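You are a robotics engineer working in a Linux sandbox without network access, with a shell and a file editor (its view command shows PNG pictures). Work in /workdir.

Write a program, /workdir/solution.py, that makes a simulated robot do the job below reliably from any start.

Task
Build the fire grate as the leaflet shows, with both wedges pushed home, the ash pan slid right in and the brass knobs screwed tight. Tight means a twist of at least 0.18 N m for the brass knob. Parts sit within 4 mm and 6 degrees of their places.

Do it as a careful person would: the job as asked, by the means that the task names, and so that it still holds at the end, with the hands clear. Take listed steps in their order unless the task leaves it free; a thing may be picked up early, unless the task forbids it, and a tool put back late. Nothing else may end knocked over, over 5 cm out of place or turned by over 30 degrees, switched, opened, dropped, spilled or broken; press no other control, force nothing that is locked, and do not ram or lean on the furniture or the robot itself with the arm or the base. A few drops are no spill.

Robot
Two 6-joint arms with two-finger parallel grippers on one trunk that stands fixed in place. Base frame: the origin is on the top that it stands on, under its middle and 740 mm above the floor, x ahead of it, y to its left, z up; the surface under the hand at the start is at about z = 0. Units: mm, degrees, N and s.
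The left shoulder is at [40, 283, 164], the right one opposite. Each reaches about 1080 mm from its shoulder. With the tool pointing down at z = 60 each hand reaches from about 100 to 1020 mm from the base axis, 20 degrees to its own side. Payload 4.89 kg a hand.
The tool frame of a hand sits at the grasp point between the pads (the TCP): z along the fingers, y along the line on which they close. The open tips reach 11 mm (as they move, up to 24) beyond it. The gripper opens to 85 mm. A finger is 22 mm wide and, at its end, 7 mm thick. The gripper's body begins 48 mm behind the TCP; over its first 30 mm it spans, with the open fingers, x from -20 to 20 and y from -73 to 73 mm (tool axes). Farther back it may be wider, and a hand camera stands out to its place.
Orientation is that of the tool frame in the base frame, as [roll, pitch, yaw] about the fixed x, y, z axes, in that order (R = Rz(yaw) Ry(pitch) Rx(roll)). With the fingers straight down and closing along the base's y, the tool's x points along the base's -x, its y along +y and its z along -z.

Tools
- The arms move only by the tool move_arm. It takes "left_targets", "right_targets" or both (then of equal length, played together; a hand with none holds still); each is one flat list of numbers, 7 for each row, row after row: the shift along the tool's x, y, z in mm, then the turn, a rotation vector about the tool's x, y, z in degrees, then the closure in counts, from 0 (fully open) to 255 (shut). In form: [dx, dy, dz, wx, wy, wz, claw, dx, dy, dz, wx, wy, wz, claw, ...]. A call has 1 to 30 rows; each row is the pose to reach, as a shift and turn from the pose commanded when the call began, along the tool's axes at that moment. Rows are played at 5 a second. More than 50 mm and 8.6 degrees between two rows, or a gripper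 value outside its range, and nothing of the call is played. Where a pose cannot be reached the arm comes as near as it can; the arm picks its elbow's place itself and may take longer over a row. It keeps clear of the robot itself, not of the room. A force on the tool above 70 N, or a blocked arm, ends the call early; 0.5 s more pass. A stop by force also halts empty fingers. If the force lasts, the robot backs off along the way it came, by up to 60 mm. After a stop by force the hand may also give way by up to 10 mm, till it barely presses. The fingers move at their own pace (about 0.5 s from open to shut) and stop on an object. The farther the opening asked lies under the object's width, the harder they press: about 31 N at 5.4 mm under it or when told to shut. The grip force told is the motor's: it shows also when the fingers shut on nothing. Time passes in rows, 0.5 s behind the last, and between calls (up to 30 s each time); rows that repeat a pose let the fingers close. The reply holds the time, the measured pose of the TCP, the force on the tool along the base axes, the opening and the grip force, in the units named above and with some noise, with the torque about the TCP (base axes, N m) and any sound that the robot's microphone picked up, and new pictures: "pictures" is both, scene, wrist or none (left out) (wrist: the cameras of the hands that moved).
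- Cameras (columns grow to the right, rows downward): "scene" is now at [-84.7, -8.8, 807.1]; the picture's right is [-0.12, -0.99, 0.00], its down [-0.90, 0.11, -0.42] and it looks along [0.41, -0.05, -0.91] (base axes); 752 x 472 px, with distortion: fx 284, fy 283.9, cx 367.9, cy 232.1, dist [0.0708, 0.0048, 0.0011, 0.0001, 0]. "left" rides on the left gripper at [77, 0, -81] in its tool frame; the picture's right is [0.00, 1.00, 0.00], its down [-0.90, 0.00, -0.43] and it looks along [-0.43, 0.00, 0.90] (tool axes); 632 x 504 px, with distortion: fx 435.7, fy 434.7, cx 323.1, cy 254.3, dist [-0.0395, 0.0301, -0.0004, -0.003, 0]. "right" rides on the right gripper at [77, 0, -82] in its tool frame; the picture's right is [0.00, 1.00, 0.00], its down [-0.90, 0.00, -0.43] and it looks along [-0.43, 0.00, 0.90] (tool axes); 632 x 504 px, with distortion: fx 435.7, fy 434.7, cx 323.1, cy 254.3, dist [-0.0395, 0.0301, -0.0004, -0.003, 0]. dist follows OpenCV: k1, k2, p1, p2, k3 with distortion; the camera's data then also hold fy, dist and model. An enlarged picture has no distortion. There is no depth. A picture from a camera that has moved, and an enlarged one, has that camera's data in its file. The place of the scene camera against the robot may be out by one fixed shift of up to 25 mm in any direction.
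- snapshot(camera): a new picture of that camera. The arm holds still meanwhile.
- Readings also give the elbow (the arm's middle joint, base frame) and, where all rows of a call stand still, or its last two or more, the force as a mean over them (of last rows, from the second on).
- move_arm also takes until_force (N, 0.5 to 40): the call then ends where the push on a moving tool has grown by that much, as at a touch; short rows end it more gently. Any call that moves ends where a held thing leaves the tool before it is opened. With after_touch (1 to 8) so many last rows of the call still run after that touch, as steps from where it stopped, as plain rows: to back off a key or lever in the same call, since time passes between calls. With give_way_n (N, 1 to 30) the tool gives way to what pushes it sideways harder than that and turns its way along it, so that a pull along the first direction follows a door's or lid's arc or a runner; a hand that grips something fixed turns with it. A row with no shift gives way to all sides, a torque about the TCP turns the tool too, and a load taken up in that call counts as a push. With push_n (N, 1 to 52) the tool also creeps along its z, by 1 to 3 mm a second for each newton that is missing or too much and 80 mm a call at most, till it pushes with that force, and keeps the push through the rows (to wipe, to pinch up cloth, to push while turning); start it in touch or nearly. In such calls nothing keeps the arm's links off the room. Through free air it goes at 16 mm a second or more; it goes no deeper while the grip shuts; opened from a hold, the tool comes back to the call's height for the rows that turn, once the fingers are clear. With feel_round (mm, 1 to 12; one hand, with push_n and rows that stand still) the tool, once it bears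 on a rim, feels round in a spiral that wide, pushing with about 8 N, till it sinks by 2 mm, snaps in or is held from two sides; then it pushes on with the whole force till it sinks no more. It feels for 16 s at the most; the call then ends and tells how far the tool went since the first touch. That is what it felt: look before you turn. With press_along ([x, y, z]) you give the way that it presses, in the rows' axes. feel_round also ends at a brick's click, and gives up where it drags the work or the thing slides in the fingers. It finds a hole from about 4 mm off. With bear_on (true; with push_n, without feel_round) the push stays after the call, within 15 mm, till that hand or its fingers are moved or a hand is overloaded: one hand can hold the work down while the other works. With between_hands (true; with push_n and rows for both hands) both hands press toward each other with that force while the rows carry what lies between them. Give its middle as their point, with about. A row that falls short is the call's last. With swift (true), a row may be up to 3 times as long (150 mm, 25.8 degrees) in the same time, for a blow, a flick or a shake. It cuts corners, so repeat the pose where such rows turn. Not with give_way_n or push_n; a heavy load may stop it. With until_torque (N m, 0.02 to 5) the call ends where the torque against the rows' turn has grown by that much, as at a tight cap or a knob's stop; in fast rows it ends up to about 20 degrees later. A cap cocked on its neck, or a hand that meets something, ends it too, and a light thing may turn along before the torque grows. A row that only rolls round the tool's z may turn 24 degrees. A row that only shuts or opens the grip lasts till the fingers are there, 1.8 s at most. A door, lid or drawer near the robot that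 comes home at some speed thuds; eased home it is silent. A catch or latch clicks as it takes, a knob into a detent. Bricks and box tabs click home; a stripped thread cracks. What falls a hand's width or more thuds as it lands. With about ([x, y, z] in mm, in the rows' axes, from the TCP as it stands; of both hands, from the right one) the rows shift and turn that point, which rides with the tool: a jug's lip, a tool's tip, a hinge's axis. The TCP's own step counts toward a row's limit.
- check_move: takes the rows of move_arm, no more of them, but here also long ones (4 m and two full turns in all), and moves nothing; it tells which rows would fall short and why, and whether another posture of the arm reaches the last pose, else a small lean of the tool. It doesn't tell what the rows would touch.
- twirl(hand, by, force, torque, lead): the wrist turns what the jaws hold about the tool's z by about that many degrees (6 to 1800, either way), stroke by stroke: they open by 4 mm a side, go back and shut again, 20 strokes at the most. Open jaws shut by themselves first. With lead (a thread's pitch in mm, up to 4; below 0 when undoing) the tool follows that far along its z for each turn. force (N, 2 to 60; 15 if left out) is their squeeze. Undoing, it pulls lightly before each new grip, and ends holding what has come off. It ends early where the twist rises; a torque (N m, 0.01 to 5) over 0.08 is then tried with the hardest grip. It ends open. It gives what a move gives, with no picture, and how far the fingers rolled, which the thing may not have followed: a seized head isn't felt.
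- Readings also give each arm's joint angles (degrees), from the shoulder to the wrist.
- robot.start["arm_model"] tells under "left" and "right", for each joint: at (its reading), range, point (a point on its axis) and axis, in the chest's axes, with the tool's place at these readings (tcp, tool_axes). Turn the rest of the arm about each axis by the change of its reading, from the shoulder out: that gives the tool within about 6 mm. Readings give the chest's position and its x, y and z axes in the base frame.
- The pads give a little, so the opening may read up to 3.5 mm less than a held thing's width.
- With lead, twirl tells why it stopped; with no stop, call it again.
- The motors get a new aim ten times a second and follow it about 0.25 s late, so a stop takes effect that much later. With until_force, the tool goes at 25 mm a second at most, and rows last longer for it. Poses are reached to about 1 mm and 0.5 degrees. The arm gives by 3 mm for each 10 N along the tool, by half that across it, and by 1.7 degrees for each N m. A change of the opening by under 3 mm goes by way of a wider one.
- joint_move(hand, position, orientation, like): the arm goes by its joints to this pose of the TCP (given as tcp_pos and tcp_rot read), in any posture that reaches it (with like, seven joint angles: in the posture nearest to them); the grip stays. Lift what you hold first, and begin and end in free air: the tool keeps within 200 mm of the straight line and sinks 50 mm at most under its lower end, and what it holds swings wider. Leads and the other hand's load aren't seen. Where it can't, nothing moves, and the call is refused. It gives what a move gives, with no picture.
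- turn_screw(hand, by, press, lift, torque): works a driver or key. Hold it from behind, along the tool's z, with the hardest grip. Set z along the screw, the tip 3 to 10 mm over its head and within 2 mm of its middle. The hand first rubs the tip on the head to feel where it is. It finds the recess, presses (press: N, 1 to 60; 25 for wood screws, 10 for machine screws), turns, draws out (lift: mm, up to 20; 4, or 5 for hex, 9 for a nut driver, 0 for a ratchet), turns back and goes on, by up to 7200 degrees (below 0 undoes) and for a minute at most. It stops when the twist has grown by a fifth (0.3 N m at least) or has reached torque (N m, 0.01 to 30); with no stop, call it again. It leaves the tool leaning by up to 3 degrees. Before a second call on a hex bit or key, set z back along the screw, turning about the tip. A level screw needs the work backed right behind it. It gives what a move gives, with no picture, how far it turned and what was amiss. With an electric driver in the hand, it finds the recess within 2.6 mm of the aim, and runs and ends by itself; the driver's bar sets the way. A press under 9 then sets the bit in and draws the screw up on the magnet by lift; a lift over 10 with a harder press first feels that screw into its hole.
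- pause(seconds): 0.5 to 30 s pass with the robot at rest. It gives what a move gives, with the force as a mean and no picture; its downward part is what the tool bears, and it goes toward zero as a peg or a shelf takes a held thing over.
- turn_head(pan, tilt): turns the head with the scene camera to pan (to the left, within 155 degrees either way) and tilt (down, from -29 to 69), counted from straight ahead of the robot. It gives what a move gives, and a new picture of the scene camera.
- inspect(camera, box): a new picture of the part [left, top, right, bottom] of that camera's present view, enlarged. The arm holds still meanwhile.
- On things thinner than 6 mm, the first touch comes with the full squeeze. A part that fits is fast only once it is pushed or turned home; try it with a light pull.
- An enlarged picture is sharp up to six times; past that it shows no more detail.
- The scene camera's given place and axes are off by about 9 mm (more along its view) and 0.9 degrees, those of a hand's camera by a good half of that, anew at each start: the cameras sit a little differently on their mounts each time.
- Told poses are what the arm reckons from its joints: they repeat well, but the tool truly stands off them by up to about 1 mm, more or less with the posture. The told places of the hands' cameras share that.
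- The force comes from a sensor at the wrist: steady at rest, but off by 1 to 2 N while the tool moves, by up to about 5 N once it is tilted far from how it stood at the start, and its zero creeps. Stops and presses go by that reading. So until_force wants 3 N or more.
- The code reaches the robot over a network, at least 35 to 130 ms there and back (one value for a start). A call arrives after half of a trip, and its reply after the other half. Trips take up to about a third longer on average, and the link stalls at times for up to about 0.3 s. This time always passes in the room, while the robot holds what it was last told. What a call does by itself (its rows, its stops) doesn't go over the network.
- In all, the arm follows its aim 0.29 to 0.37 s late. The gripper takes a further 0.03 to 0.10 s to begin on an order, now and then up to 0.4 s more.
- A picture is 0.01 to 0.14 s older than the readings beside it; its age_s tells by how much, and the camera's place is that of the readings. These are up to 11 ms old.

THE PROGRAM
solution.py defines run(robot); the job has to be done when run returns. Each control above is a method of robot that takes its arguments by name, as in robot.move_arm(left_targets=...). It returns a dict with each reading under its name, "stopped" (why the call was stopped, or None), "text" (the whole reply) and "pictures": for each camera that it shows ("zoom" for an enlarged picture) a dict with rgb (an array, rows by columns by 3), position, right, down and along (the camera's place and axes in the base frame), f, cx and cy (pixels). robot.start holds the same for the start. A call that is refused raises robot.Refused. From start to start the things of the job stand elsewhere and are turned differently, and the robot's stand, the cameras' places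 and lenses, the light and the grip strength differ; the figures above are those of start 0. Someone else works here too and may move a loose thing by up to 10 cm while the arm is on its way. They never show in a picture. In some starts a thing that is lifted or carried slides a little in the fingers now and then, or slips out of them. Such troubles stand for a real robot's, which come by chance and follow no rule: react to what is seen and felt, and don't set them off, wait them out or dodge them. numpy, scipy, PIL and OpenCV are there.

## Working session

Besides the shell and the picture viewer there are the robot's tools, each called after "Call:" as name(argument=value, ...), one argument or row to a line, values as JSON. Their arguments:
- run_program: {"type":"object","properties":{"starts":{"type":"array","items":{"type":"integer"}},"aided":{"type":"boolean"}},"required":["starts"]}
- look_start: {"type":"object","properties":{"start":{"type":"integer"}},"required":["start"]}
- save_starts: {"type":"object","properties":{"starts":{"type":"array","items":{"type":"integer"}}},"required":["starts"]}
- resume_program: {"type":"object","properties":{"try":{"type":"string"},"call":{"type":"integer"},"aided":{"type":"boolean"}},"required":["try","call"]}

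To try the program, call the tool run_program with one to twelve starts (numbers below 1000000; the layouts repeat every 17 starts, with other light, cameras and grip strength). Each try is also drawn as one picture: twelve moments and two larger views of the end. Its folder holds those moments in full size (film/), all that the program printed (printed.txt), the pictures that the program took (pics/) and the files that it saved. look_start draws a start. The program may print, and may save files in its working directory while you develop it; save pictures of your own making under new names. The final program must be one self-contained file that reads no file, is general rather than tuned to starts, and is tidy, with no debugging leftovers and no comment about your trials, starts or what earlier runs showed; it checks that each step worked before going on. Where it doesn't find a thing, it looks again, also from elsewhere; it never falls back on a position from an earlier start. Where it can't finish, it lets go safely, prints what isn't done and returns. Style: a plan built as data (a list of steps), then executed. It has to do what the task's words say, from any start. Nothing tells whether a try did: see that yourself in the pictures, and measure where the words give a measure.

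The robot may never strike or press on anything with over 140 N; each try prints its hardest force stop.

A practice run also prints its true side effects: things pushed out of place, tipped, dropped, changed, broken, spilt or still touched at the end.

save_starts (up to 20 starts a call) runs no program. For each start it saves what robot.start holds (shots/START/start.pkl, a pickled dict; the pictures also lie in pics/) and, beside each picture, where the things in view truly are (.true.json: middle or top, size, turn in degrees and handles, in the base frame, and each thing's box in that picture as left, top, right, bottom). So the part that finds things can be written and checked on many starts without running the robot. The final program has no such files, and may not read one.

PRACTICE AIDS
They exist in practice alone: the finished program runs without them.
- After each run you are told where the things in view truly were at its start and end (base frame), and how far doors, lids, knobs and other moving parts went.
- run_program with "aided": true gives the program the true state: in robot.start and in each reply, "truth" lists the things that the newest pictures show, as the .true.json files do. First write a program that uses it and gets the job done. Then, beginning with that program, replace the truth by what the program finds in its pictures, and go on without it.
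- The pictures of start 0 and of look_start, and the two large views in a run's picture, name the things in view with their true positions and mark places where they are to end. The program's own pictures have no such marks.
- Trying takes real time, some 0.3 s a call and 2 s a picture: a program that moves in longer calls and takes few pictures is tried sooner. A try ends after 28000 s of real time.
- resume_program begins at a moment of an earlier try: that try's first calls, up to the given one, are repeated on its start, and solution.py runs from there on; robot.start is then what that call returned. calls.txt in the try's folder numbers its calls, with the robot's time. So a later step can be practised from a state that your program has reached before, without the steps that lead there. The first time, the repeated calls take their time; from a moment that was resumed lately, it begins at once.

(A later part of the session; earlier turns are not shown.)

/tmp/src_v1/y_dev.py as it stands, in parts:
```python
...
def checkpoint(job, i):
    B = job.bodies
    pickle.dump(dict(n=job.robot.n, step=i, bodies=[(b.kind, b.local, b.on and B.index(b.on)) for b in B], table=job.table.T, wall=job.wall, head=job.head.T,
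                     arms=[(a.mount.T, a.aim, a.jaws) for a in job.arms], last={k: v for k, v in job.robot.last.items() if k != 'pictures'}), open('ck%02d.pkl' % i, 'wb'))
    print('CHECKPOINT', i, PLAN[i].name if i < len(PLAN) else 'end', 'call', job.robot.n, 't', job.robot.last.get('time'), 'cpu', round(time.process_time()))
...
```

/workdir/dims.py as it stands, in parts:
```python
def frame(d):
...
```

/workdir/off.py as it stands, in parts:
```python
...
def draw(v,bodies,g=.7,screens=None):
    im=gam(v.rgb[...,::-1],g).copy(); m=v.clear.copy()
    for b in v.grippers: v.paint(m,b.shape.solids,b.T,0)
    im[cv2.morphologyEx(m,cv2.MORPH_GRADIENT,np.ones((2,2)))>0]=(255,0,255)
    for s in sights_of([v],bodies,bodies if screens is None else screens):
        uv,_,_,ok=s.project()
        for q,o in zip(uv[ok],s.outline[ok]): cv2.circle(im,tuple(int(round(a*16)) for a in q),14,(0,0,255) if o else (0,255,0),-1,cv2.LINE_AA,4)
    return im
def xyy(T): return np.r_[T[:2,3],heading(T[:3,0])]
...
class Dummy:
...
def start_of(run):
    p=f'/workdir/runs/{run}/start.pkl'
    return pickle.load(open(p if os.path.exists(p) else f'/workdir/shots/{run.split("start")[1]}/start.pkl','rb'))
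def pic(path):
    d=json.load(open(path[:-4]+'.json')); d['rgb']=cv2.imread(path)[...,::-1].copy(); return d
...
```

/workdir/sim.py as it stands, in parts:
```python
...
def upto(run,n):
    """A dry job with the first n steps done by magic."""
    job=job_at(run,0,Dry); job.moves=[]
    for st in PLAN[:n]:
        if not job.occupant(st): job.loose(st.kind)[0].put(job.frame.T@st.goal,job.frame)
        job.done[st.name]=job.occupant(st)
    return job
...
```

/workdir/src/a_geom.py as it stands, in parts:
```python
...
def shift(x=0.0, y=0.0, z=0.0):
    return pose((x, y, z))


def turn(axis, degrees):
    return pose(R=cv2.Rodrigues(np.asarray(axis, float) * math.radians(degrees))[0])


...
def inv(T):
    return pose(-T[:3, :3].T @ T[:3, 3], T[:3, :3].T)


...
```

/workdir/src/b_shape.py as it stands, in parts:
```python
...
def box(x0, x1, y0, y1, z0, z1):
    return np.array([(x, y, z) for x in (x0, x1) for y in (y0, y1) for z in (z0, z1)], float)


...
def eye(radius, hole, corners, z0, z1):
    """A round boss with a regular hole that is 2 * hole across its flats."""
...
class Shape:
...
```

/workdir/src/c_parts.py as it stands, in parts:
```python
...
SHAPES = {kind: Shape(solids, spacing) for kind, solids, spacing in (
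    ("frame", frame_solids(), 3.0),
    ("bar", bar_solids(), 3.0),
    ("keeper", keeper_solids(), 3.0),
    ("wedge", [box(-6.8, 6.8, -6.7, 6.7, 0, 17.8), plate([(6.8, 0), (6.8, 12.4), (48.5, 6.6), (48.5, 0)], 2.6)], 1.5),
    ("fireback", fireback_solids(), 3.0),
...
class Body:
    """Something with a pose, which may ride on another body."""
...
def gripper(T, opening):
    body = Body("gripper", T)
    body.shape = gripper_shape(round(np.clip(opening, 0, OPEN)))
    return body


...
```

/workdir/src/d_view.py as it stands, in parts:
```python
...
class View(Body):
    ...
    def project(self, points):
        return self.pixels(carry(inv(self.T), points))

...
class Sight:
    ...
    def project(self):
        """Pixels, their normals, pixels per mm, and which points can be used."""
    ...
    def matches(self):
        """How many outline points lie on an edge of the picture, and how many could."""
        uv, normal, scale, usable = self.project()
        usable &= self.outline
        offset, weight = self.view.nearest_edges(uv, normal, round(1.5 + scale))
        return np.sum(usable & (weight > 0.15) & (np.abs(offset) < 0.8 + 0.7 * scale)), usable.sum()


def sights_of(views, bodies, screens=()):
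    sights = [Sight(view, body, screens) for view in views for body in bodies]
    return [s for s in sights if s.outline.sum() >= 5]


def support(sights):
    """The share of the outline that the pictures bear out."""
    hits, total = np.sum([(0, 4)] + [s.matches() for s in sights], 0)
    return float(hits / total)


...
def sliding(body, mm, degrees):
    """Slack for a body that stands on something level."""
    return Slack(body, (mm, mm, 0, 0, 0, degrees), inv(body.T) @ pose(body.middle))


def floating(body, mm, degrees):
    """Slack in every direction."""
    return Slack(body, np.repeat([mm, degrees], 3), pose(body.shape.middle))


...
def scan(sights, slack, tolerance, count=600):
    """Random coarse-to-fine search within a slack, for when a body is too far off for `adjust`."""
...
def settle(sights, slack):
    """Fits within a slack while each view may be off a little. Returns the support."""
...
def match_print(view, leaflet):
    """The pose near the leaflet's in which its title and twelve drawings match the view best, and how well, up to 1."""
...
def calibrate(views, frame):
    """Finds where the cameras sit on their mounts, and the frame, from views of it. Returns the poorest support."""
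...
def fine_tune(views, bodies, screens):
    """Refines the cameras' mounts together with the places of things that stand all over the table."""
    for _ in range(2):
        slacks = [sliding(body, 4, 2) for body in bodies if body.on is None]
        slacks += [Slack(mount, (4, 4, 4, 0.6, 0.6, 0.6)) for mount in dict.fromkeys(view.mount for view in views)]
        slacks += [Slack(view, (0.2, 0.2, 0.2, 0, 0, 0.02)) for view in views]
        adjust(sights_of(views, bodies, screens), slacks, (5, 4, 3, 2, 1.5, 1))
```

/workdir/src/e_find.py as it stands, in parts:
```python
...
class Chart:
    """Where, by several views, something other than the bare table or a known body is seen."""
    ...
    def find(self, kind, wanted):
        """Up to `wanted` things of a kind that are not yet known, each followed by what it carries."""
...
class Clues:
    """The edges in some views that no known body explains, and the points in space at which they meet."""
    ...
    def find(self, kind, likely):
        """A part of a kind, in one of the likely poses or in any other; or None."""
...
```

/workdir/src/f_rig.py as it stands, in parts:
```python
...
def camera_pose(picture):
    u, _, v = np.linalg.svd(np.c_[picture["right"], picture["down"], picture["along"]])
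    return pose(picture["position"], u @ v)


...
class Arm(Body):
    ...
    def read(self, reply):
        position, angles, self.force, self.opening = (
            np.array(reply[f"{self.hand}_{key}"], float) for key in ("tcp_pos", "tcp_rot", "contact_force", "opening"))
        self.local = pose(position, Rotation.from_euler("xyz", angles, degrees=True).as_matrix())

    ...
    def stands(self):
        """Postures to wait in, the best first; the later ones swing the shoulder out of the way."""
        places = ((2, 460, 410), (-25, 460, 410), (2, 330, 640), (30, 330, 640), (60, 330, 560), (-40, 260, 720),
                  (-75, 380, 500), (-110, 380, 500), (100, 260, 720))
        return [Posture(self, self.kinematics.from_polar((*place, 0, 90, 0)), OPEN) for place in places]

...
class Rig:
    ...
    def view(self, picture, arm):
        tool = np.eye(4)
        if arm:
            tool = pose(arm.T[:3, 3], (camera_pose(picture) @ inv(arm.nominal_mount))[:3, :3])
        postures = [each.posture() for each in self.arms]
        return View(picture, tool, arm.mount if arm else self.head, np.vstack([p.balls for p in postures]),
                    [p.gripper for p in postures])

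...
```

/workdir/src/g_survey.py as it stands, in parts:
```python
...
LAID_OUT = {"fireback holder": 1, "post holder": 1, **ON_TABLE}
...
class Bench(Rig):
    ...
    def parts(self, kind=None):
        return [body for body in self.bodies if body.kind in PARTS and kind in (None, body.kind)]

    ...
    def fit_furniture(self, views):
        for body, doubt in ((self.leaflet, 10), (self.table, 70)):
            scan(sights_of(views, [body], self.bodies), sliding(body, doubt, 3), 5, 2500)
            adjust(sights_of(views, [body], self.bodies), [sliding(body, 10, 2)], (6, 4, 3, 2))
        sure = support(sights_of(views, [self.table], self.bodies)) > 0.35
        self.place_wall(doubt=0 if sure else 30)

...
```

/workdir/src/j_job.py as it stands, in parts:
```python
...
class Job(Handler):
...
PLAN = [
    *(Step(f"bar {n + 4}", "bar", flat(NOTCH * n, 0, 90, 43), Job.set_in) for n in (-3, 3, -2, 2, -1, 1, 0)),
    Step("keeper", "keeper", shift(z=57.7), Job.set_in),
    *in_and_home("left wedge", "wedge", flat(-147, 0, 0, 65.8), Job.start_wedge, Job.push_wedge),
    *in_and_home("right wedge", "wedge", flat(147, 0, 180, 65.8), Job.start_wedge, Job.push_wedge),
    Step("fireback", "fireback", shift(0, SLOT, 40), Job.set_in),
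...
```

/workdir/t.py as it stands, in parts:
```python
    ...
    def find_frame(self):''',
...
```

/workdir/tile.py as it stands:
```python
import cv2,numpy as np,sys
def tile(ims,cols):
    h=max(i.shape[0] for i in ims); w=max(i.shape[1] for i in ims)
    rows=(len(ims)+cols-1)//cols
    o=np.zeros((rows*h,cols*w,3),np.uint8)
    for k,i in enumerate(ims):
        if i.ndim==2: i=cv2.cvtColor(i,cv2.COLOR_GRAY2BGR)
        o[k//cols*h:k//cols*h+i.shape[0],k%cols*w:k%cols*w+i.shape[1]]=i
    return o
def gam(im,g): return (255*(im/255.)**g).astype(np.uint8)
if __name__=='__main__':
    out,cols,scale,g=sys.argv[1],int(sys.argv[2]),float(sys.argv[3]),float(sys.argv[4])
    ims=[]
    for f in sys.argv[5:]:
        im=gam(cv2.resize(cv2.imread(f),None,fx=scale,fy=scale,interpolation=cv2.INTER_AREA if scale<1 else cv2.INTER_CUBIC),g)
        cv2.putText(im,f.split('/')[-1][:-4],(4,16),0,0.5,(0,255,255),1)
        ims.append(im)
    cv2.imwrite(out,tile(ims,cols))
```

View /workdir/v/a.png

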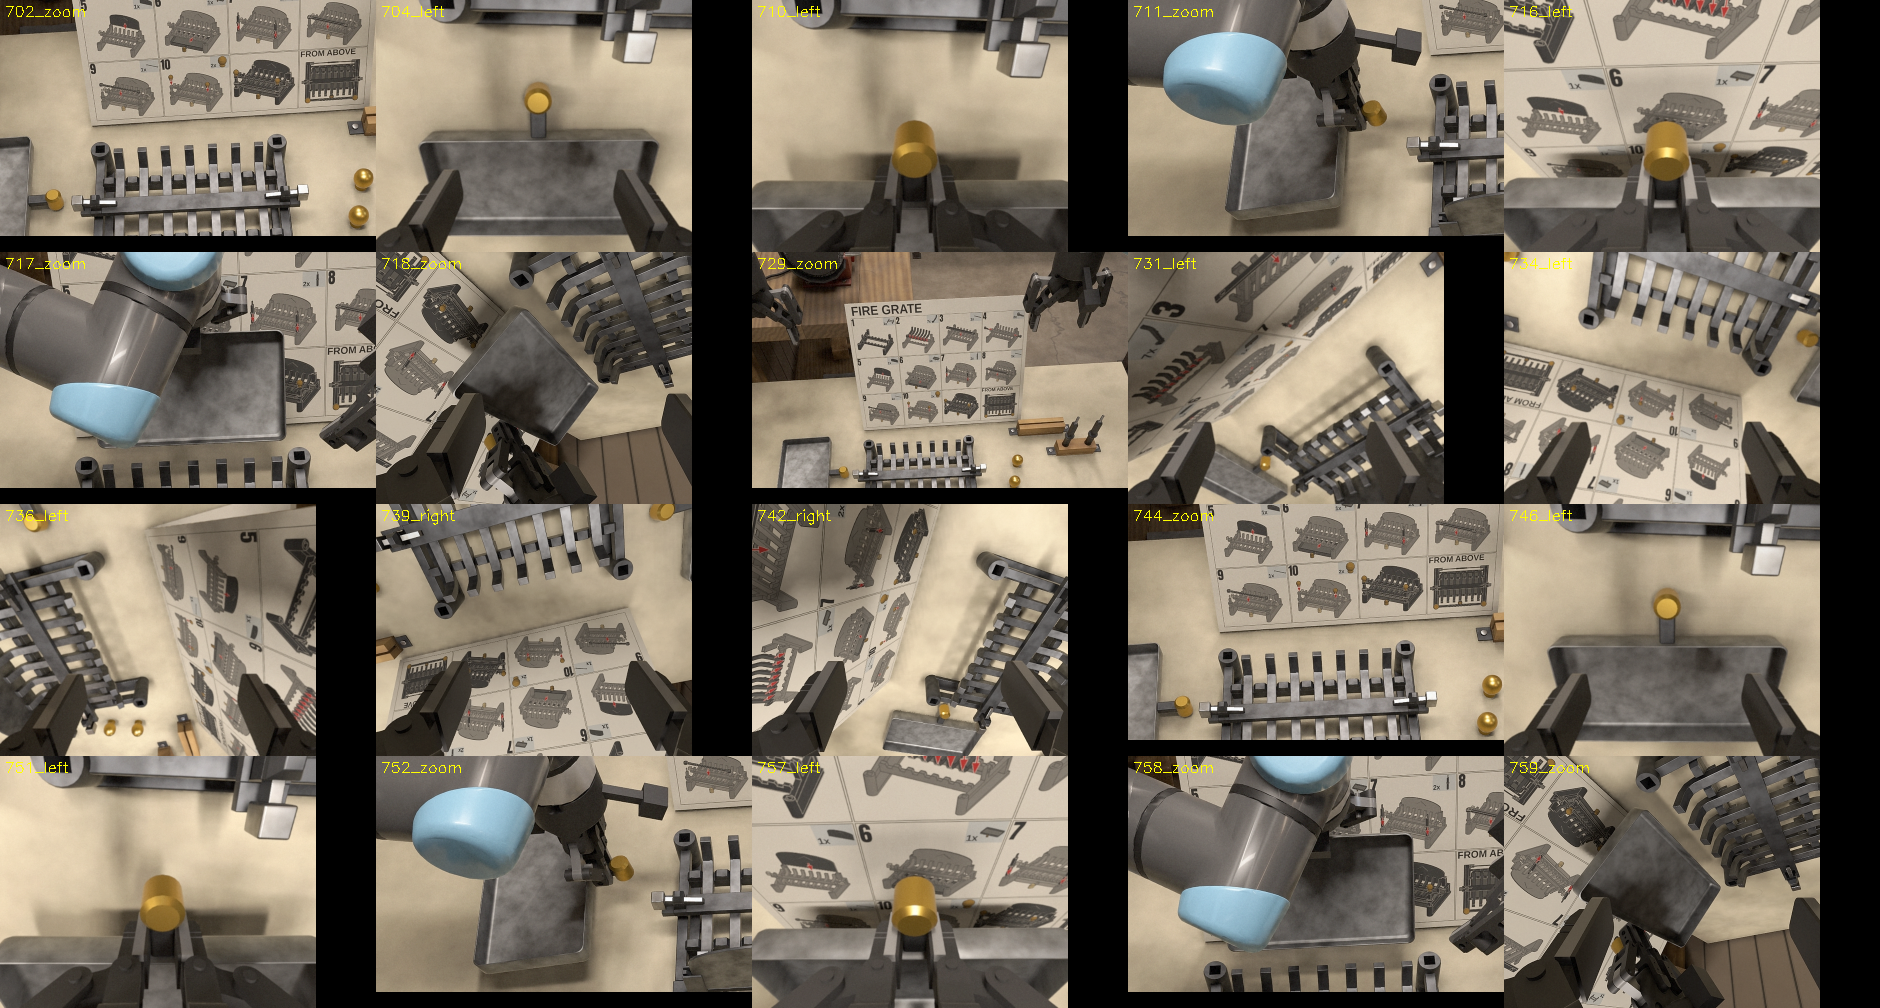

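View /workdir/v/b.png

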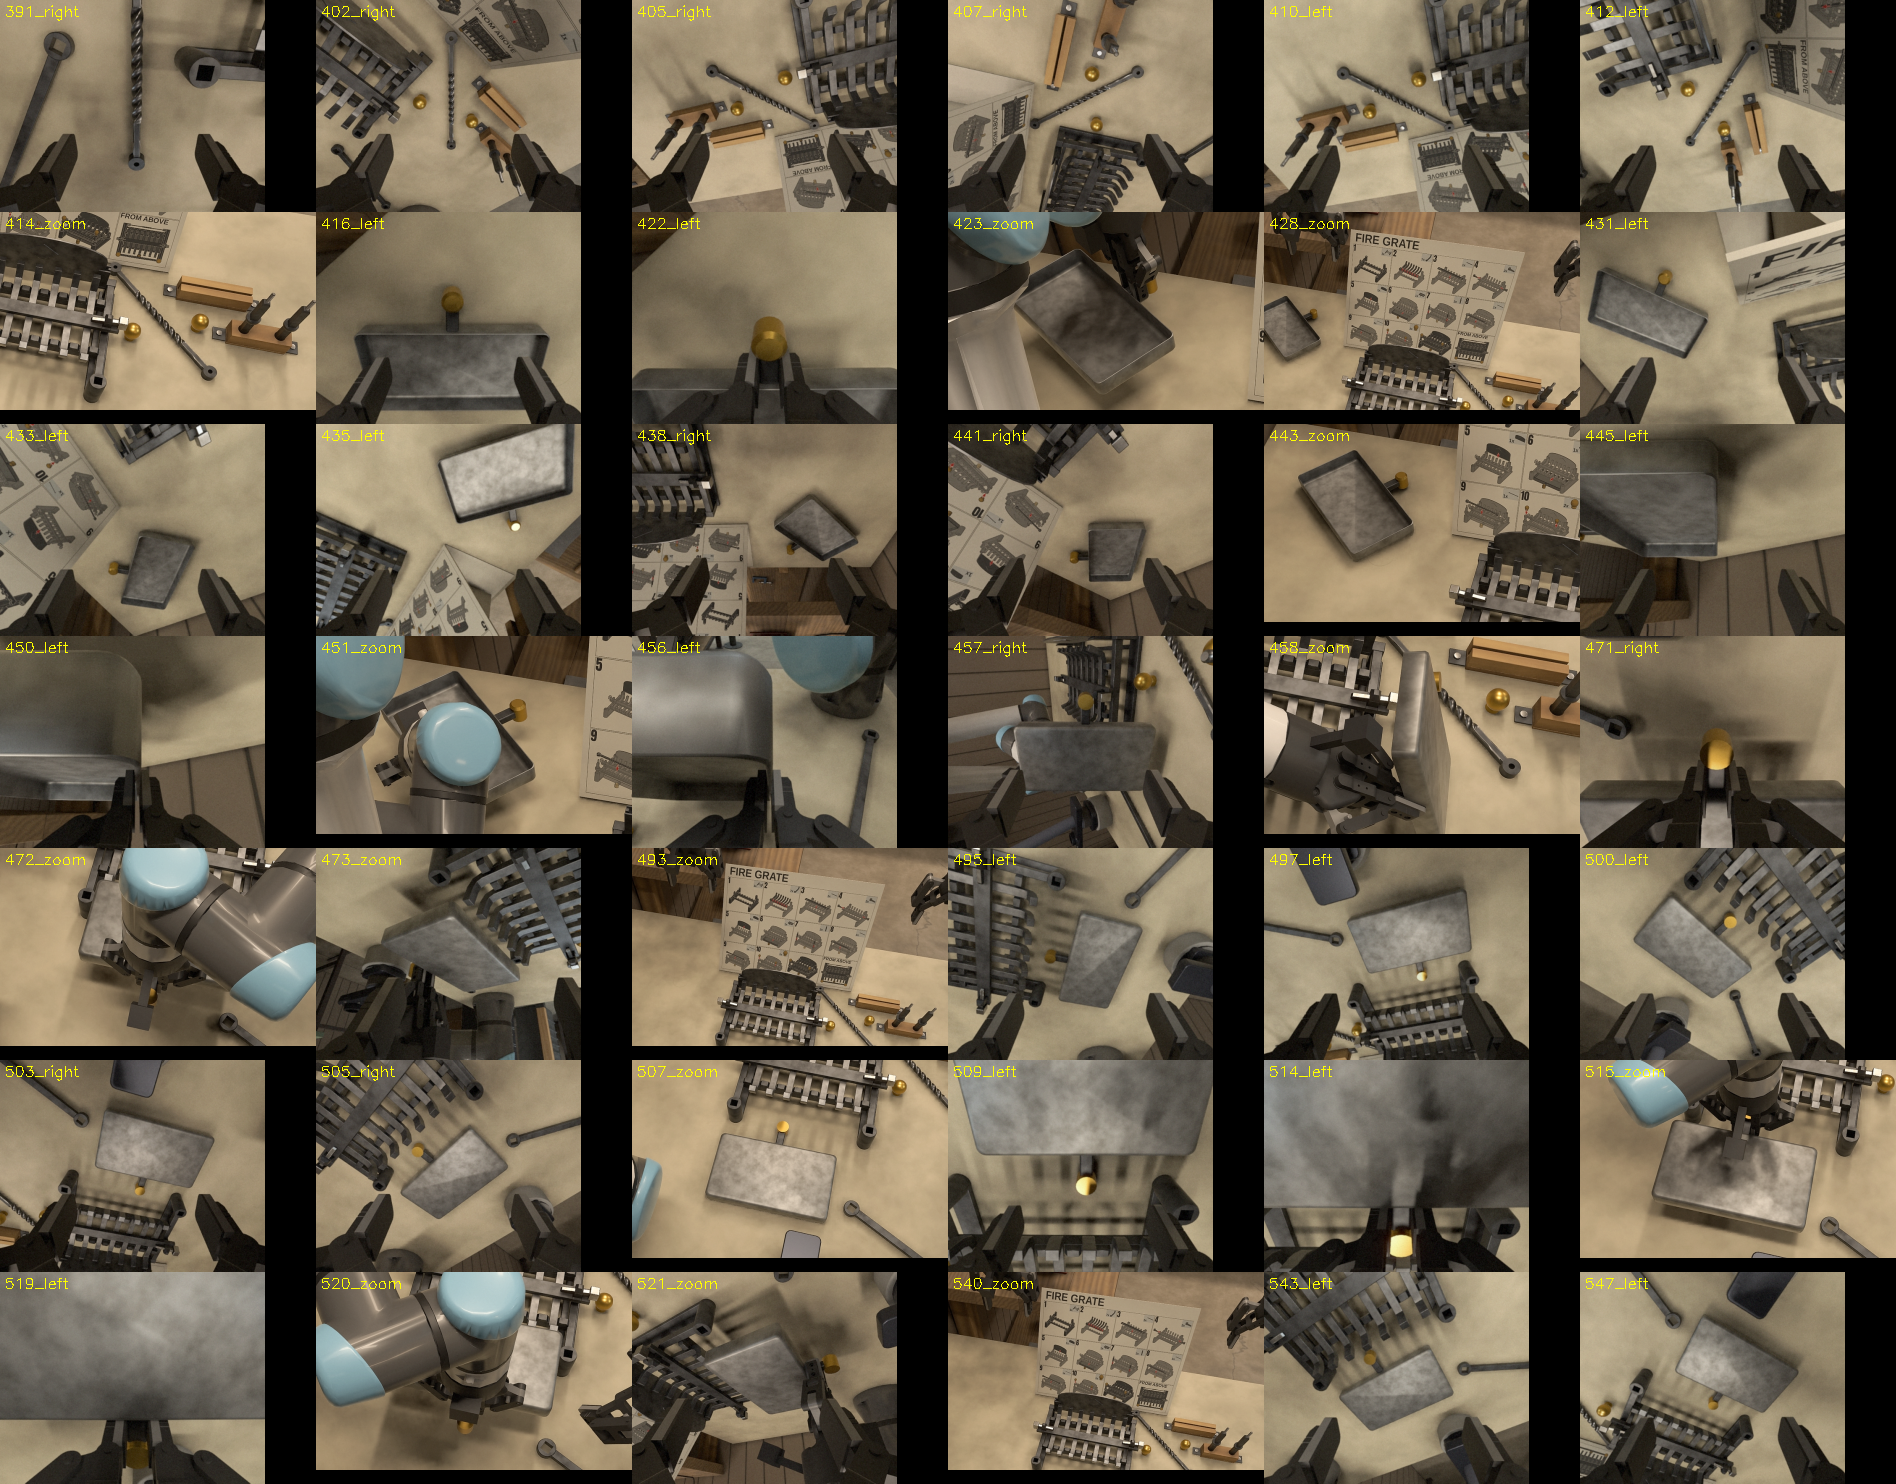

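```bash
cd /workdir; for r in runs/02[0-3]*; do echo $(basename $r) $(sed -n '/CK 13/,/CK 14/p' $r/printed.txt | grep -E 'move pan|grip|pan stop|Trouble' | tr -s ' ' | sed 's/move pan \[[^]]*\]//; s/ at \[[^]]*\]//; s/open.*cost//; s/grip [0-9]*//' | tr '\n' '|' | cut -c1-260); done
```

```text
020_start34 left z [ 0. 0. -1.] 1.4| [0.87, 0.82] [-0.4 0.1 0.4 0.1 0.2 -0.2]| [0.88, 0.84] [ 0.8 -0.2 -0.9 0. 1. 0.2]|
020_start35 left z [ 0. 0. -1.] 1.1| [0.87, 0.8] [-0.7 -0. 0.5 -0.2 -0.2 0. ]| [0.86, 0.82] [ 0.2 -0. -0.1 0.2 0.2 -0. ]|
020_start36 left z [ 0. 0. -1.] 1.0| [0.89, 0.88] [-1. -0. 0.8 -0.3 0.8 0.1]| [0.89, 0.86] [ 0.7 -0. -1.1 0. 0.3 -0.1]|
020_start37 left z [ 0. 0. -1.] 1.2| [0.83, 0.91] [-3.6 -0.1 3.8 -0.5 -0.4 0.2]| [0.53, 0.8] [ 2.9 -0.5 -4.5 0.2 0.6 0. ]|
020_start38 left z [ 0. 0. -1.] 1.5| [0.44, 0.9] [ 0.5 0.7 0.5 0.2 -9.4 0.2]| [0.78, 0.72] [-0. -1. -0. -0.4 0. -0.1]|
020_start40 left z [ 0. 0. -1.] 1.0| [0.59, 0.9] [-0.4 0.2 6.4 -0. 8.6 -0.1]| [0.3, 0.7, 0.61] [ 0.6 -0.8 -4.3 0.4 -20. 0.2]|
020_start41 left z [ 0. 0. -1.] 1.1| [0.89, 0.86] [-0.4 0. 1. 0.1 0.2 0.2]| [0.87, 0.83] [ 0.6 -0. -1.1 -0.1 0.2 -0.1]|
020_start43 left z [ 0. 0. -1.] 1.1| [0.19, 0.85] [-0.5 -0.2 -0.7 0.3 10.4 0.3]| [0.86, 0.84] [ 0.2 -0.1 1. -0.1 -0.4 0. ]|
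020_start45 left z [ 0. 0. -1.] 1.4| [0.79, 0.77] [ 0.3 0. -0.3 -0.5 0.6 -0.2]| [0.88, 0.83] [-0.2 -0.1 0.2 0.5 -0. 0.3]|
020_start47 left z [ 0. 0. -1.] 0.8| [0.73, 0.73] [-0.4 -0.2 -0.9 0.4 -0.1 -0.1]| [0.85, 0.81] [-0. 0.1 0. -0.1 0.4 -0.1]|
020_start48 left z [ 0. 0. -1.] 1.0| [0.88, 0.81] [-0.7 0.1 0.2 -0. -0. 0.2]| [0.8, 0.82] [ 0.4 -0.1 -0.8 0.1 0.1 -0.1]|
020_start50 left z [ 0. 0. -1.] 1.1| [0.91, 0.85] [ 0. 0.2 0. 0. 0.4 -0. ]| [0.83, 0.8] [ 0.8 0.1 -0.5 0.1 1.1 -0.1]|
021_start51 left z [ 0. 0. -1.] 1.4| [0.88, 0.82] [ 0.1 0.2 -0.2 0.2 1. 0.2]| [0.93, 0.85] [-0.3 -0.1 0. -0.2 0.1 -0.1]|
021_start52 left z [-0. -0.3 -1. ] 3.5|Trouble: the fingers met something on their way to the pan| @ 455 staged/take/| left z [ 0. 0. -1.] 1.1| [0.75, 0.87] [ 1.2 0.2 -1.1 -0.5 -0.6 0.1]| [0.7, 0.71] [-0.9 -0.2 0.7 0.7 0.6 -0. ]|
021_start55 left z [ 0. 0. -1.] 1.5| [0.88, 0.92] [ 1.1 0.2 -0.6 -0.1 -0.6 -0. ]| [0.32, 0.79] [ -2.3 -0.6 1.1 -0.1 -11.1 -0.6]|
021_start56 left z [-0. -0.3 -1. ] 3.6|Trouble: the fingers met something on their way to the pan| @ 400 staged/take/| left z [ 0. 0. -1.] 1.2| [0.92, 0.86] [-0.5 -0.2 0.3 -0.4 -0.3 -0. ]|Trouble: DEV drop| left z [ 0. 0. -1.] 3.0| [0.9, 0.86] [-0.5 -0. -0.1 0.3
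021_start57 left z [-0. -0.3 -1. ] 3.4| [0.3, 0.9] [ 0.9 0.4 1.3 0.3 -16.4 0.3]| left z [ 0. 0. -1.] 1.0| [0.49, 0.9] [ -0.5 -0. 0. -0.9 -12.1 -0.5]| [0.88, 0.83] [-0.4 0.3 0.4 1. 0.6 -0. ]|
021_start59 left z [ 0. 0. -1.] 1.2| [0.94, 0.89] [ 0.7 -0.2 -0.4 0. 0.3 0.1]| [0.85, 0.83] [-0. -0.1 0.8 0.2 1.6 0.2]|
021_start61 left z [ 0. 0. -1.] 1.1| [0.92, 0.87] [ 0.1 -0. 0.1 -0.3 0.2 0.1]| [0.23, 0.82] [ 0.4 0.4 -0.3 0. 15.3 -0.4]|
021_start63 left z [ 0. 0. -1.] 1.1| [0.88, 0.83] [-0.3 0. 0. -0.2 0.6 0. ]| [0.84, 0.79] [ 0.7 0.1 -0.6 0.2 1. -0. ]|
021_start64 left z [ 0. 0. -1.] 0.8| [0.88, 0.87] [-0.3 0.2 -0.1 0.1 0.5 -0.1]| [0.88, 0.83] [ 0.2 0. 0.3 -0.2 0.2 0.1]|
021_start66 left z [ 0. 0. -1.] 4.8| [0.87, 0.82] [ 0.9 -0.2 -0.1 -0.5 0.6 -0.2]| left z [ 0. 0. -1.] 1.0| [0.79, 0.71] [-0.4 0.2 -0.6 0.3 0.2 -0.1]| [0.77, 0.76] [ 0.1 -0.1 0.4 -0.1 0.8 0.3]|
022_start68 left z [ 0. 0. -1.] 1.4| [0.81, 0.81] [-0.2 -0. 0.2 0. 0.8 -0. ]| [0.87, 0.81] [-0.1 -0.1 -0. 0. 0.4 0.1]|
022_start69 left z [ 0. 0. -1.] 1.1| [0.88, 0.83] [ 0.6 -0. -0.4 0. 0.4 0. ]| [0.87, 0.8] [0.2 0.1 0.4 0. 1. 0.1]|
022_start70 left z [ 0. 0. -1.] 1.0|Trouble: the pan did not come up (stopped in row 13 (left hand): the held thing left the tool; the commanded pose is now the measured one)| left z [ 0. 0. -1.] 1.5| [0.88, 0.83] [-0.6 -0.1 0.5 0.3 -0.4 0.1]| [0.78, 0.78] [-0.3 -0
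022_start71 left z [ 0. 0. -1.] 1.3| [0.38, 0.92] [ -1.5 0. 1.5 -0.1 -10.8 0.2]| [0.85, 0.81] [ 0.6 -0.1 -1. 0.1 0.3 0. ]|
022_start72 left z [ 0. 0. -1.] 1.5|Trouble: the pan did not come up (stopped in row 11 (left hand): the held thing left the tool; the commanded pose is now the measured one)| left z [ 0. 0. -1.] 2.0| [0.9, 0.84] [-0.6 -0.3 -0.5 0.1 0.1 -0. ]| [0.89, 0.84] [-0.2 0.
022_start73 left z [ 0. 0. -1.] 1.1| [0.82, 0.81] [-0.6 0. -0.1 0. 1.6 -0. ]| [0.46, 0.78] [ 0.5 -0.1 -0.6 0.1 6.9 0.2]|
022_start74 left z [ 0. 0. -1.] 1.0| [0.93, 0.74] [-1. 0.2 0.3 -0. -0.6 0.3]| [0.81, 0.79] [-0.2 0. -0. 0.1 0. -0.2]|
022_start75 left z [ 0. 0. -1.] 1.1| [0.25, 0.85] [-0.3 -0.1 -0.1 -0. 14.5 0.1]| [0.84, 0.85] [ 0.5 0.2 -0.8 -0.2 0.7 -0.1]|
022_start76 left z [ 0. 0. -1.] 1.3| [0.87, 0.82] [ 0.2 0.2 -0.1 -0.1 0.4 -0. ]| [0.47, 0.85] [ 1. -0.1 -0.8 0.2 7.3 0.2]|
022_start93 left z [ 0. 0. -1.] 1.2| [0.17, 0.85] [ 0.2 0.3 0.4 0.1 13.5 -0.1]| [0.86, 0.82] [ 0.2 0. -0.2 0. 0.8 -0. ]|
023_start69
```

```bash
cd /workdir; cat src/e_find.py
```

```text
# ---------------------------------------------------------------------------
# Finding things on the table
# ---------------------------------------------------------------------------

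BORNE_OUT, CERTAIN = 0.6, 0.78
CELL = 2.0
CHART_SIZE = (396, 596)
CARGO = {"fireback holder": [("fireback", shift(z=8))], "post holder": [("post", shift(x, 0, 4)) for x in (-29, 29)]}
SCREENS = ("mast", "leaflet")
REVERSIBLE = ("keeper", "plain rail", "twisted rail")
SIDES_UP = [turn(X, 0), turn(X, 90), turn(X, -90), turn(Y, -90), turn(Y, 90), turn(X, 180)]


def with_cargo(body):
    return [body] + [Body(kind, local, body) for kind, local in CARGO.get(body.kind, ())]


def spread_out(points, count):
    chosen, distance = [], np.full(len(points), np.inf)
    while len(chosen) < min(count, len(points)):
        chosen.append(points[distance.argmax()])
        distance = np.minimum(distance, np.linalg.norm(points - chosen[-1], axis=1))
    return np.array(chosen)


@lru_cache(maxsize=None)
def stencil(kind):
    """For a thing that stands upright: its pose, points on its top, and points on the table around it."""
    group = with_cargo(Body(kind, np.eye(4)))
    corners = np.vstack([carry(b.T, b.shape.corners) for b in group])
    step = 1.0 + 0.012 * group[0].shape.radius
    axes = [np.arange(low, high, step) for low, high in zip(corners.min(0) - (9, 9, 0), corners.max(0) + 9)]
    grid = np.stack(np.meshgrid(*axes[:2], [0.0], indexing="ij"), -1)[:, :, 0]
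    for z in np.arange(corners[:, 2].max() - 0.5, 0, -1.5):
        for body in group:
            bare = np.nonzero(grid[..., 2] == 0)
            grid[(*bare, 2)] = z * (body.shape.distance(carry(inv(body.T), grid[bare] + z * Z)) < step / 4)
    covered = grid[..., 2] > 0
    inward, outward = (step * cv2.distanceTransform(np.uint8(m), cv2.DIST_L2, 3) for m in (covered, ~covered))
    top = spread_out(grid[np.abs(inward - 5) < 3.1], 50)
    grid[..., 2] = cv2.dilate(grid[..., 2], np.ones((2 * round(8 / step) + 1,) * 2))
    around = spread_out(grid[np.abs(outward - 6.5) < 1.7], 50)
    centre = np.r_[top[np.linalg.norm(top - top.mean(0), axis=1).argmin(), :2], 0]
    return pose(-centre), top - centre, around - centre


def overlap(body, others):
    points = carry(body.T, body.shape.points[::3])
    return any(np.mean(other.shape.distance(carry(inv(other.T), points)) < 1.0) > 0.12 for other in others)


def drift(body, T):
    """How far any corner of a body is from where it would be in another pose."""
    return np.abs(carry(body.T - T, body.shape.corners)).max()


def well_seen(sights):
    return sum(s.matches()[1] >= 12 for s in sights) >= 2


def refit(views, group, screens, mm, degrees):
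    """Fits the first body of a group, which carries the others, where it stands. Returns the support."""
    scan(sights_of(views, group, screens), sliding(group[0], mm, degrees), 2.5)
    return settle(sights_of(views, group, screens), sliding(group[0], 3, 5))


class Chart:
    """Where, by several views, something other than the bare table or a known body is seen."""

    def __init__(self, views, table, known):
        self.views, self.known, self.maps = views, list(known), []
        self.T = table.T @ shift(*-np.multiply(CHART_SIZE, CELL / 2))
        for view in views:
            free = self.uncovered(view, self.known)
            if free.sum() > 500:
                light = np.log(self.from_above(view, view.image ** 2 / 4 - 8) + 1e-3)
                hue, level = light[..., ::2] - light[..., 1:2], light[..., 1]
                odd_hue = np.linalg.norm(hue - np.median(hue[free], 0), axis=2)
                table_level = np.minimum(np.where(free, level, 0), np.percentile(level[free], 90))
                table_level = cv2.morphologyEx(np.float32(table_level), cv2.MORPH_CLOSE, np.ones((21, 21)))
                thing = np.maximum(ramp(odd_hue, 0.05, 0.12), ramp(table_level - level, 0.25, 0.6))
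                self.maps.append((view, np.float32(np.dstack([thing * free, free]))))

    def from_above(self, view, image):
        L = (inv(view.T) @ self.T)[:3, [0, 1, 3]] * (CELL, CELL, 1)
        return cv2.warpPerspective(image, view.K @ L, CHART_SIZE, flags=cv2.INTER_LINEAR | cv2.WARP_INVERSE_MAP)

    def uncovered(self, view, bodies):
        mask = view.clear.copy()
        for body in [*bodies, *view.grippers]:
            view.paint(mask, body.shape.solids, body.T, 0)
        return self.from_above(view, cv2.erode(mask, np.ones((5, 5)))) > 0

    def layer(self, z):
        """For each cell at a height, the share of views that see something along it."""
        total = np.zeros((*CHART_SIZE[::-1], 2), np.float32)
        for view, chart in self.maps:
            x, y, height = carry(inv(self.T), view.T[:3, 3])
            k = max(0.05, 1 - z / height)
            toward_camera = np.array([[k, 0, (1 - k) * x / CELL], [0, k, (1 - k) * y / CELL]])
            total += cv2.warpAffine(chart, toward_camera, CHART_SIZE)
        return np.pad((total[..., 0] + 0.04) / (total[..., 1] + 0.1), 120, constant_values=0.4)

    def guesses(self, kind, count):
        """The poses at which a thing's stencil suits the chart best, with their scores."""
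        layer = lru_cache(maxsize=None)(self.layer)
        rest, top, around = stencil(kind)
        width, points, found = layer(0).shape[1], np.r_[top, around], []
        weights = np.r_[np.full(len(top), 1 / len(top)), np.full(len(around), -0.7 / len(around))]
        heights = 5 * np.rint(points[:, 2] / 5)
        anchors = np.flatnonzero(layer(heights[np.abs(top[:, :2]).sum(1).argmin()]) > 0.45)
        best, best_yaw = np.zeros(len(anchors)), np.zeros(len(anchors))
        for yaw in np.arange(0, 360, 450 / SHAPES[kind].radius):
            offsets = np.rint(carry(turn(Z, yaw), points)[:, :2] / CELL).astype(int) @ (1, width)
            score = sum(w * layer(z).take(anchors + o) for w, z, o in zip(weights, heights, offsets))
            best_yaw[score > best] = yaw
            best = np.maximum(best, score)
        places = CELL * (np.c_[anchors % width, anchors // width] - 120)
        while len(found) < count and best.max(initial=0) > 0.35:
            i = best.argmax()
            found.append((float(best[i]), self.T @ flat(*places[i], best_yaw[i]) @ rest))
            best[np.linalg.norm(places - places[i], axis=1) < 20] = 0
        return found

    def find(self, kind, wanted):
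        """Up to `wanted` things of a kind that are not yet known, each followed by what it carries."""
        trials, sure = [], {}
        for score, T in self.guesses(kind, 6 * wanted + 6):
            group = with_cargo(Body(kind, T))
            better = [body for body in sure if sure[body] > score + 0.12]
            if len(better) < wanted and len(trials) < 3 * wanted + 6 and not overlap(group[0], self.known + better):
                share = refit(self.views, group, self.known + group, 8, 12)
                trials.append((share + score / 2, share, group))
                if share > CERTAIN and not overlap(group[0], sure):
                    sure[group[0]] = score
        found = []
        for _, share, group in sorted(trials, key=lambda trial: -trial[0]):
            if share > BORNE_OUT and len(found) < wanted and not overlap(group[0], self.known):
                found.append(group)
                self.known += group
        print('   find', kind, [(round(s, 2), round(2 * (m - s), 2)) for m, s, g in trials if g in found], 'not', max([(round(s, 2), round(2 * (m - s), 2)) for m, s, g in trials if not overlap(g[0], self.known)], default=0))  #DBG
        for view, chart in self.maps:
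            chart *= self.uncovered(view, sum(found, []))[..., None]
        return sum(found, [])


def near_brass(view):
    warmth = np.log(view.image[..., 0] / view.image[..., 2])
    return cv2.dilate(np.uint8(warmth > np.median(warmth) + 0.15), np.ones((7, 7)))


def at_rest(part):
    """Tidies the measured pose of a part: the right way up if both ways are alike, and level if it nearly is."""
    T = part.T
    if T[2, 2] < 0 and part.kind in REVERSIBLE:
        T = T @ shift(z=2 * part.shape.middle[2]) @ turn(X, 180)
    if T[2, 2] > math.cos(2.5 / part.shape.radius) and abs(T[2, 3]) < 3:
        T = flat(*part.middle[:2], heading(T[:3, 0])) @ shift(*-part.shape.middle[:2])
    part.put(T)
    part.put(shift(z=max(0, -part.lowest)) @ T)
    return part


class Clues:
    """The edges in some views that no known body explains, and the points in space at which they meet."""

    def __init__(self, views, table, known, brass=False):
        self.views, self.known, self.brass = views, list(known), brass
        self.maps = [self.unexplained(view, table) for view in views]
        grid = carry(table.T, np.mgrid[-396:400:8, -596:600:8, 6:170:10].reshape(3, -1).T)
        near, seen = np.zeros((2, len(grid)))
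        for view, maps in zip(views, self.maps):
            local = carry(inv(view.T), grid)
            distance = maps.min(0)[view.cells(view.pixels(local))]
            seen += distance < UNSEEN
            near += (distance < UNSEEN) & (distance * local[:, 2] < 6 * view.focal[0])
        share = near / (seen + 1)
        self.points, self.weights = grid[share > 0.55], share[share > 0.55] ** 8

    def unexplained(self, view, table):
        """Edge maps of what is not known, in which what lies behind known bodies counts as unseen."""
        mask, covered = np.zeros((2, *view.clear.shape), np.uint8)
        view.paint(mask, [box(x, x + 99, y, y + 99, 0, 0) for x in range(-396, 396, 99) for y in range(-594, 594, 99)],
                   table.T, 1)
        for body in [*view.grippers, *(body for body in self.known if body.kind in SCREENS)]:
            view.paint(mask, body.shape.solids, body.T, 0)
        mask = cv2.erode(mask & view.clear, np.ones((9, 9)))
        for body in self.known:
            view.paint(covered, body.shape.solids, body.T, 1)
            sight = Sight(view, body, self.known, most=3000)
            ends = [view.pixels(carry(sight.L, sight.points + mm * sight.tangents)) for mm in (-2, 2)]
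            if len(sight.points):
                cv2.polylines(mask, np.stack(ends, 1).round().astype(np.int32), False, 0, 5)
        maps = view.edge_maps((mask & near_brass(view) if self.brass else mask) > 0)
        return np.where((covered >= mask) & (maps > 3), UNSEEN, maps)

    def spots(self, count):
        """The places at which most is unexplained."""
        weights, found = self.weights.copy(), []
        centres = self.points[np.argsort(-weights)[:3000:6]]
        around = cdist(centres, self.points)
        while len(found) < count and weights.any():
            best = ((around < 40) @ weights).argmax()
            found.append(centres[best])
            weights[around[best] < 160] = 0
        return found

    def guess(self, shape, side_up, rng, count=12000):
        """The pose with about that side up in which a shape explains the clues best."""
        probe = cdist(spread_out(shape.points, 40), shape.points).argmin(1)
        points, tangents = shape.points[probe] - shape.middle, shape.tangents[probe]

        def score(R, t, tolerance):
            t[:, 2] = np.maximum(t[:, 2], -(R[:, 2] @ points.T).min(1))
            return sum(view.fitness(maps, R, t, points, tangents, tolerance, unseen=0.22)
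                       for view, maps in zip(self.views, self.maps))

        angles = np.c_[rng.normal(size=(count, 2)) * rng.choice([2, 12, 25], (count, 1)), rng.uniform(0, 360, count)]
        R = Rotation.from_euler("xyz", angles, degrees=True).as_matrix() @ side_up[:3, :3]
        t = rng.choice(self.points, count, p=self.weights / self.weights.sum())
        t -= np.einsum("nij,nj->ni", R, rng.choice(points, count))
        t[::2, 2] = 0
        scores = np.concatenate([score(R[i:i + 1000], t[i:i + 1000], 8) for i in range(0, count, 1000)])
        for keep, tolerance in ((80, 7), (60, 6), (40, 5), (30, 4), (20, 3), (10, 2.5), (5, 2), (3, 2)):
            each = 1200 // keep
            best = np.repeat(np.argsort(-scores)[:keep], each)
            steps = rng.normal(size=(keep, each, 6)) * tolerance * rng.uniform(0.2, 0.9, (keep, each, 1))
            steps[:, 0] = 0
            steps = steps.reshape(-1, 6) / np.r_[1, 1, 1, np.sqrt(shape.half @ shape.half - shape.half ** 2)]
            R, t = R[best] @ Rotation.from_rotvec(steps[:, 3:]).as_matrix(), t[best] + steps[:, :3]
            scores = score(R, t, tolerance).reshape(keep, -1)
            scores = np.where(scores == scores.max(1, keepdims=True), scores, 0).ravel()
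        return pose(t[scores.argmax()], R[scores.argmax()]) @ pose(-shape.middle)

    def freshness(self, sights):
        """The share of a body's outline that lies on unexplained edges."""
        hits = sum(s.view.fitness(self.maps[self.views.index(s.view)], s.body.T[None, :3, :3], s.body.T[None, :3, 3],
                                  s.points[s.outline], s.tangents[s.outline], 2, unseen=0)[0] for s in sights)
        return hits / (sum(s.matches()[1] for s in sights) + 4)

    def merit(self, body, likely=False):
        """Fits a body, and tells how well the views bear it out; 0 if they don't, or if nothing carries it."""
        before, slack = body.T, sliding if likely else floating
        scan(sights_of(self.views, [body], self.known), slack(body, 3, 250 / body.shape.radius), 2)
        for _ in range(3):
            sights = sights_of(self.views, [body], self.known)
            share = settle(sights, slack(body, 3, 10)) + 0.2 * self.brass
        fresh, seen = self.freshness(sights) + 0.1 * self.brass, sum(s.matches()[1] for s in sights)
        if likely and drift(body, before) < 8:
            share, fresh = share + 0.08, fresh + 0.2
        merit = (2 * share + fresh) * (seen / (seen + 1.5 * body.shape.radius / body.shape.spacing)) ** 2
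        gaps = [max(separation(body, other, 9), 0 if other.kind in CARGO else -9) for other in self.known]
        rest = min(body.lowest, *gaps)
        return merit * (well_seen(sights) and share > 0.74 and fresh > 0.38 and merit > 1.86 and abs(rest) < 4.5)

    def find(self, kind, likely):
        """A part of a kind, in one of the likely poses or in any other; or None."""
        rng = np.random.default_rng(0)
        merits = {body: self.merit(body, level) for level in (True, False) for body in (Body(kind, T) for T in likely)}
        for _ in range(3):
            guesses = [Body(kind, self.guess(SHAPES[kind], side_up, rng)) for side_up in SIDES_UP if self.weights.any()]
            for body in guesses:
                merits[body] = self.merit(body)
                self.weights[np.linalg.norm(self.points - body.middle, axis=1) < 35] = 0
            best = max(merits, key=merits.get)
            if merits[best]:
                print('   found', kind, round(merits[best], 2), best.middle, best.T[2, :3])  #DBG
                return at_rest(best)
        print('   not found', kind)  #DBG
        return None
```

```bash
cd /workdir; cat >> off.py <<'E'
def views_named(job,run,lo,hi):
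    V=[]
    for f in sorted(glob.glob(f'/workdir/runs/{run}/pics/*.png'),key=lambda f:int(os.path.basename(f).split('_')[0])):
        n=int(os.path.basename(f).split('_')[0])
        if lo<=n<=hi:
            p=pic(f); cam=f.split('_')[-1][:-4]
            for a in job.arms: a.local=camera_pose(p)@inv(a.nominal_mount) if a.hand==cam else a.stands[0].gripper.T
            V.append(job.view(p,{a.hand:a for a in job.arms}.get(cam))); V[-1].cam=cam; V[-1].n=n
    return V
def resurvey(run):
    """Redoes the survey of a clean run from its pictures (needs shots/<start>)."""
    job=Job(Dummy(start_of(run)),PLAN); V=views_named(job,run,1,70)
    job.leaflet.local,_=match_print(job.overview,job.leaflet); job.bodies.append(job.leaflet)
    scan(sights_of([job.overview],[job.table],job.bodies),sliding(job.table,200,8),9,25000)
    job.zoom=lambda *a:V[0]; job.bodies.append(job.frame); job.frame.local=job.find_frame(); del job.zoom
    k=[i for i,v in enumerate(V) if v.cam=='zoom'][1]; close=V[1:k+1]; print('cal',calibrate(close,job.frame)); views=V[k+1:k+13]
    job.leaflet.local,_=match_print(job.overview,job.leaflet); job.fit_furniture([job.overview,*views])
    chart=Chart(views,job.table,job.bodies); found=[b for kind,n in LAID_OUT.items() for b in chart.find(kind,n)]
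    fine_tune(close+views,[job.frame,*found],job.bodies+found); job.fit_furniture([job.overview,*views]); job.bodies+=found
    job.robot.n=0; job.robot.last=dict(job.robot.start)
    for a in job.arms: a.read(job.robot.start)
    d=os.getcwd(); os.chdir(f'/workdir/runs/{run}'); job.checkpoint(PLAN[0],True); os.chdir(d); return job
E
python3 - <<'E' 2>&1 | grep -v find
from off import *
for r in ('024_start77','024_start85'):
    j=resurvey(r); print(xyy(j.leaflet.T),xyy(j.frame.T))
E
```

```text
   frame [0.37, 0.37, 0.34, 0.97]
cal 0.9022082018927445
CK 00 bar 1 call 0 t 0.0 cpu 31
[553.8  25.7   1.3] [383.2  41.1 -90.1]
   frame [0.34, 0.97, 0.28, 0.73]
cal 0.9371069182389937
CK 00 bar 1 call 0 t 0.0 cpu 61
[553.9 -54.7   0.2] [366.   13.8  88.7]
```

```bash
cd /workdir; cat > t77.py <<'E'
from sim import *
SHAPES['pan floor']=Shape([box(-104,104,-58,58,1.5,2)],4.0)
FLIP=shift(z=24)@turn(Y,180)
def floor(V,T,known):
    pan=Body('pan',T); fl=Body('pan floor',np.eye(4),pan)
    s=settle(sights_of(V,[pan],known),floating(pan,3,3))
    S=sights_of(V,[fl],known+[pan]); 
    return round(s,2),round(support(S),2),sum(x.matches()[1] for x in S),pan,fl
run='024_start77'; j=upto(run,13); pan=j.parts('pan')[0]; j.bodies.remove(pan); ims=[]
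for lo,hi in ((431,443),(495,507),(543,556)):
    V=views_named(j,run,lo,hi)
    f=Clues(V,j.table,j.bodies).find('pan',[pan.T])
    T=f.T if f.T[2,2]>0 else f.T@FLIP
    SHAPES['pan floor']=Shape([box(-103.5,103.5,-57.5,57.5,2.4,2.5)],4.0)
    r=floor(V,T,j.bodies); print(r[:3])
    for v in (V[0],V[-1]):
        c=v.project(r[3].middle).astype(int); 
        for im in (draw(v,[]),draw(v,list(r[3:]))): ims.append(cv2.resize(cv2.getRectSubPix(im,(300,260),tuple(map(float,c))),None,fx=1.5,fy=1.5))
cv2.imwrite('v/a.png',tile(ims,4))
E
python3 t77.py
```

```text
   found pan 2.28 [584.4 400.9  12.7] [ 0. -0. -1.]
(0.81, 0.65, np.int64(515))
   found pan 2.33 [203.3  70.9  12.1] [-0. -0. -1.]
(0.74, 0.09, np.int64(545))
   found pan 2.31 [201.2  70.8  12. ] [-0. -0. -1.]
(0.8, 0.07, np.int64(567))
```

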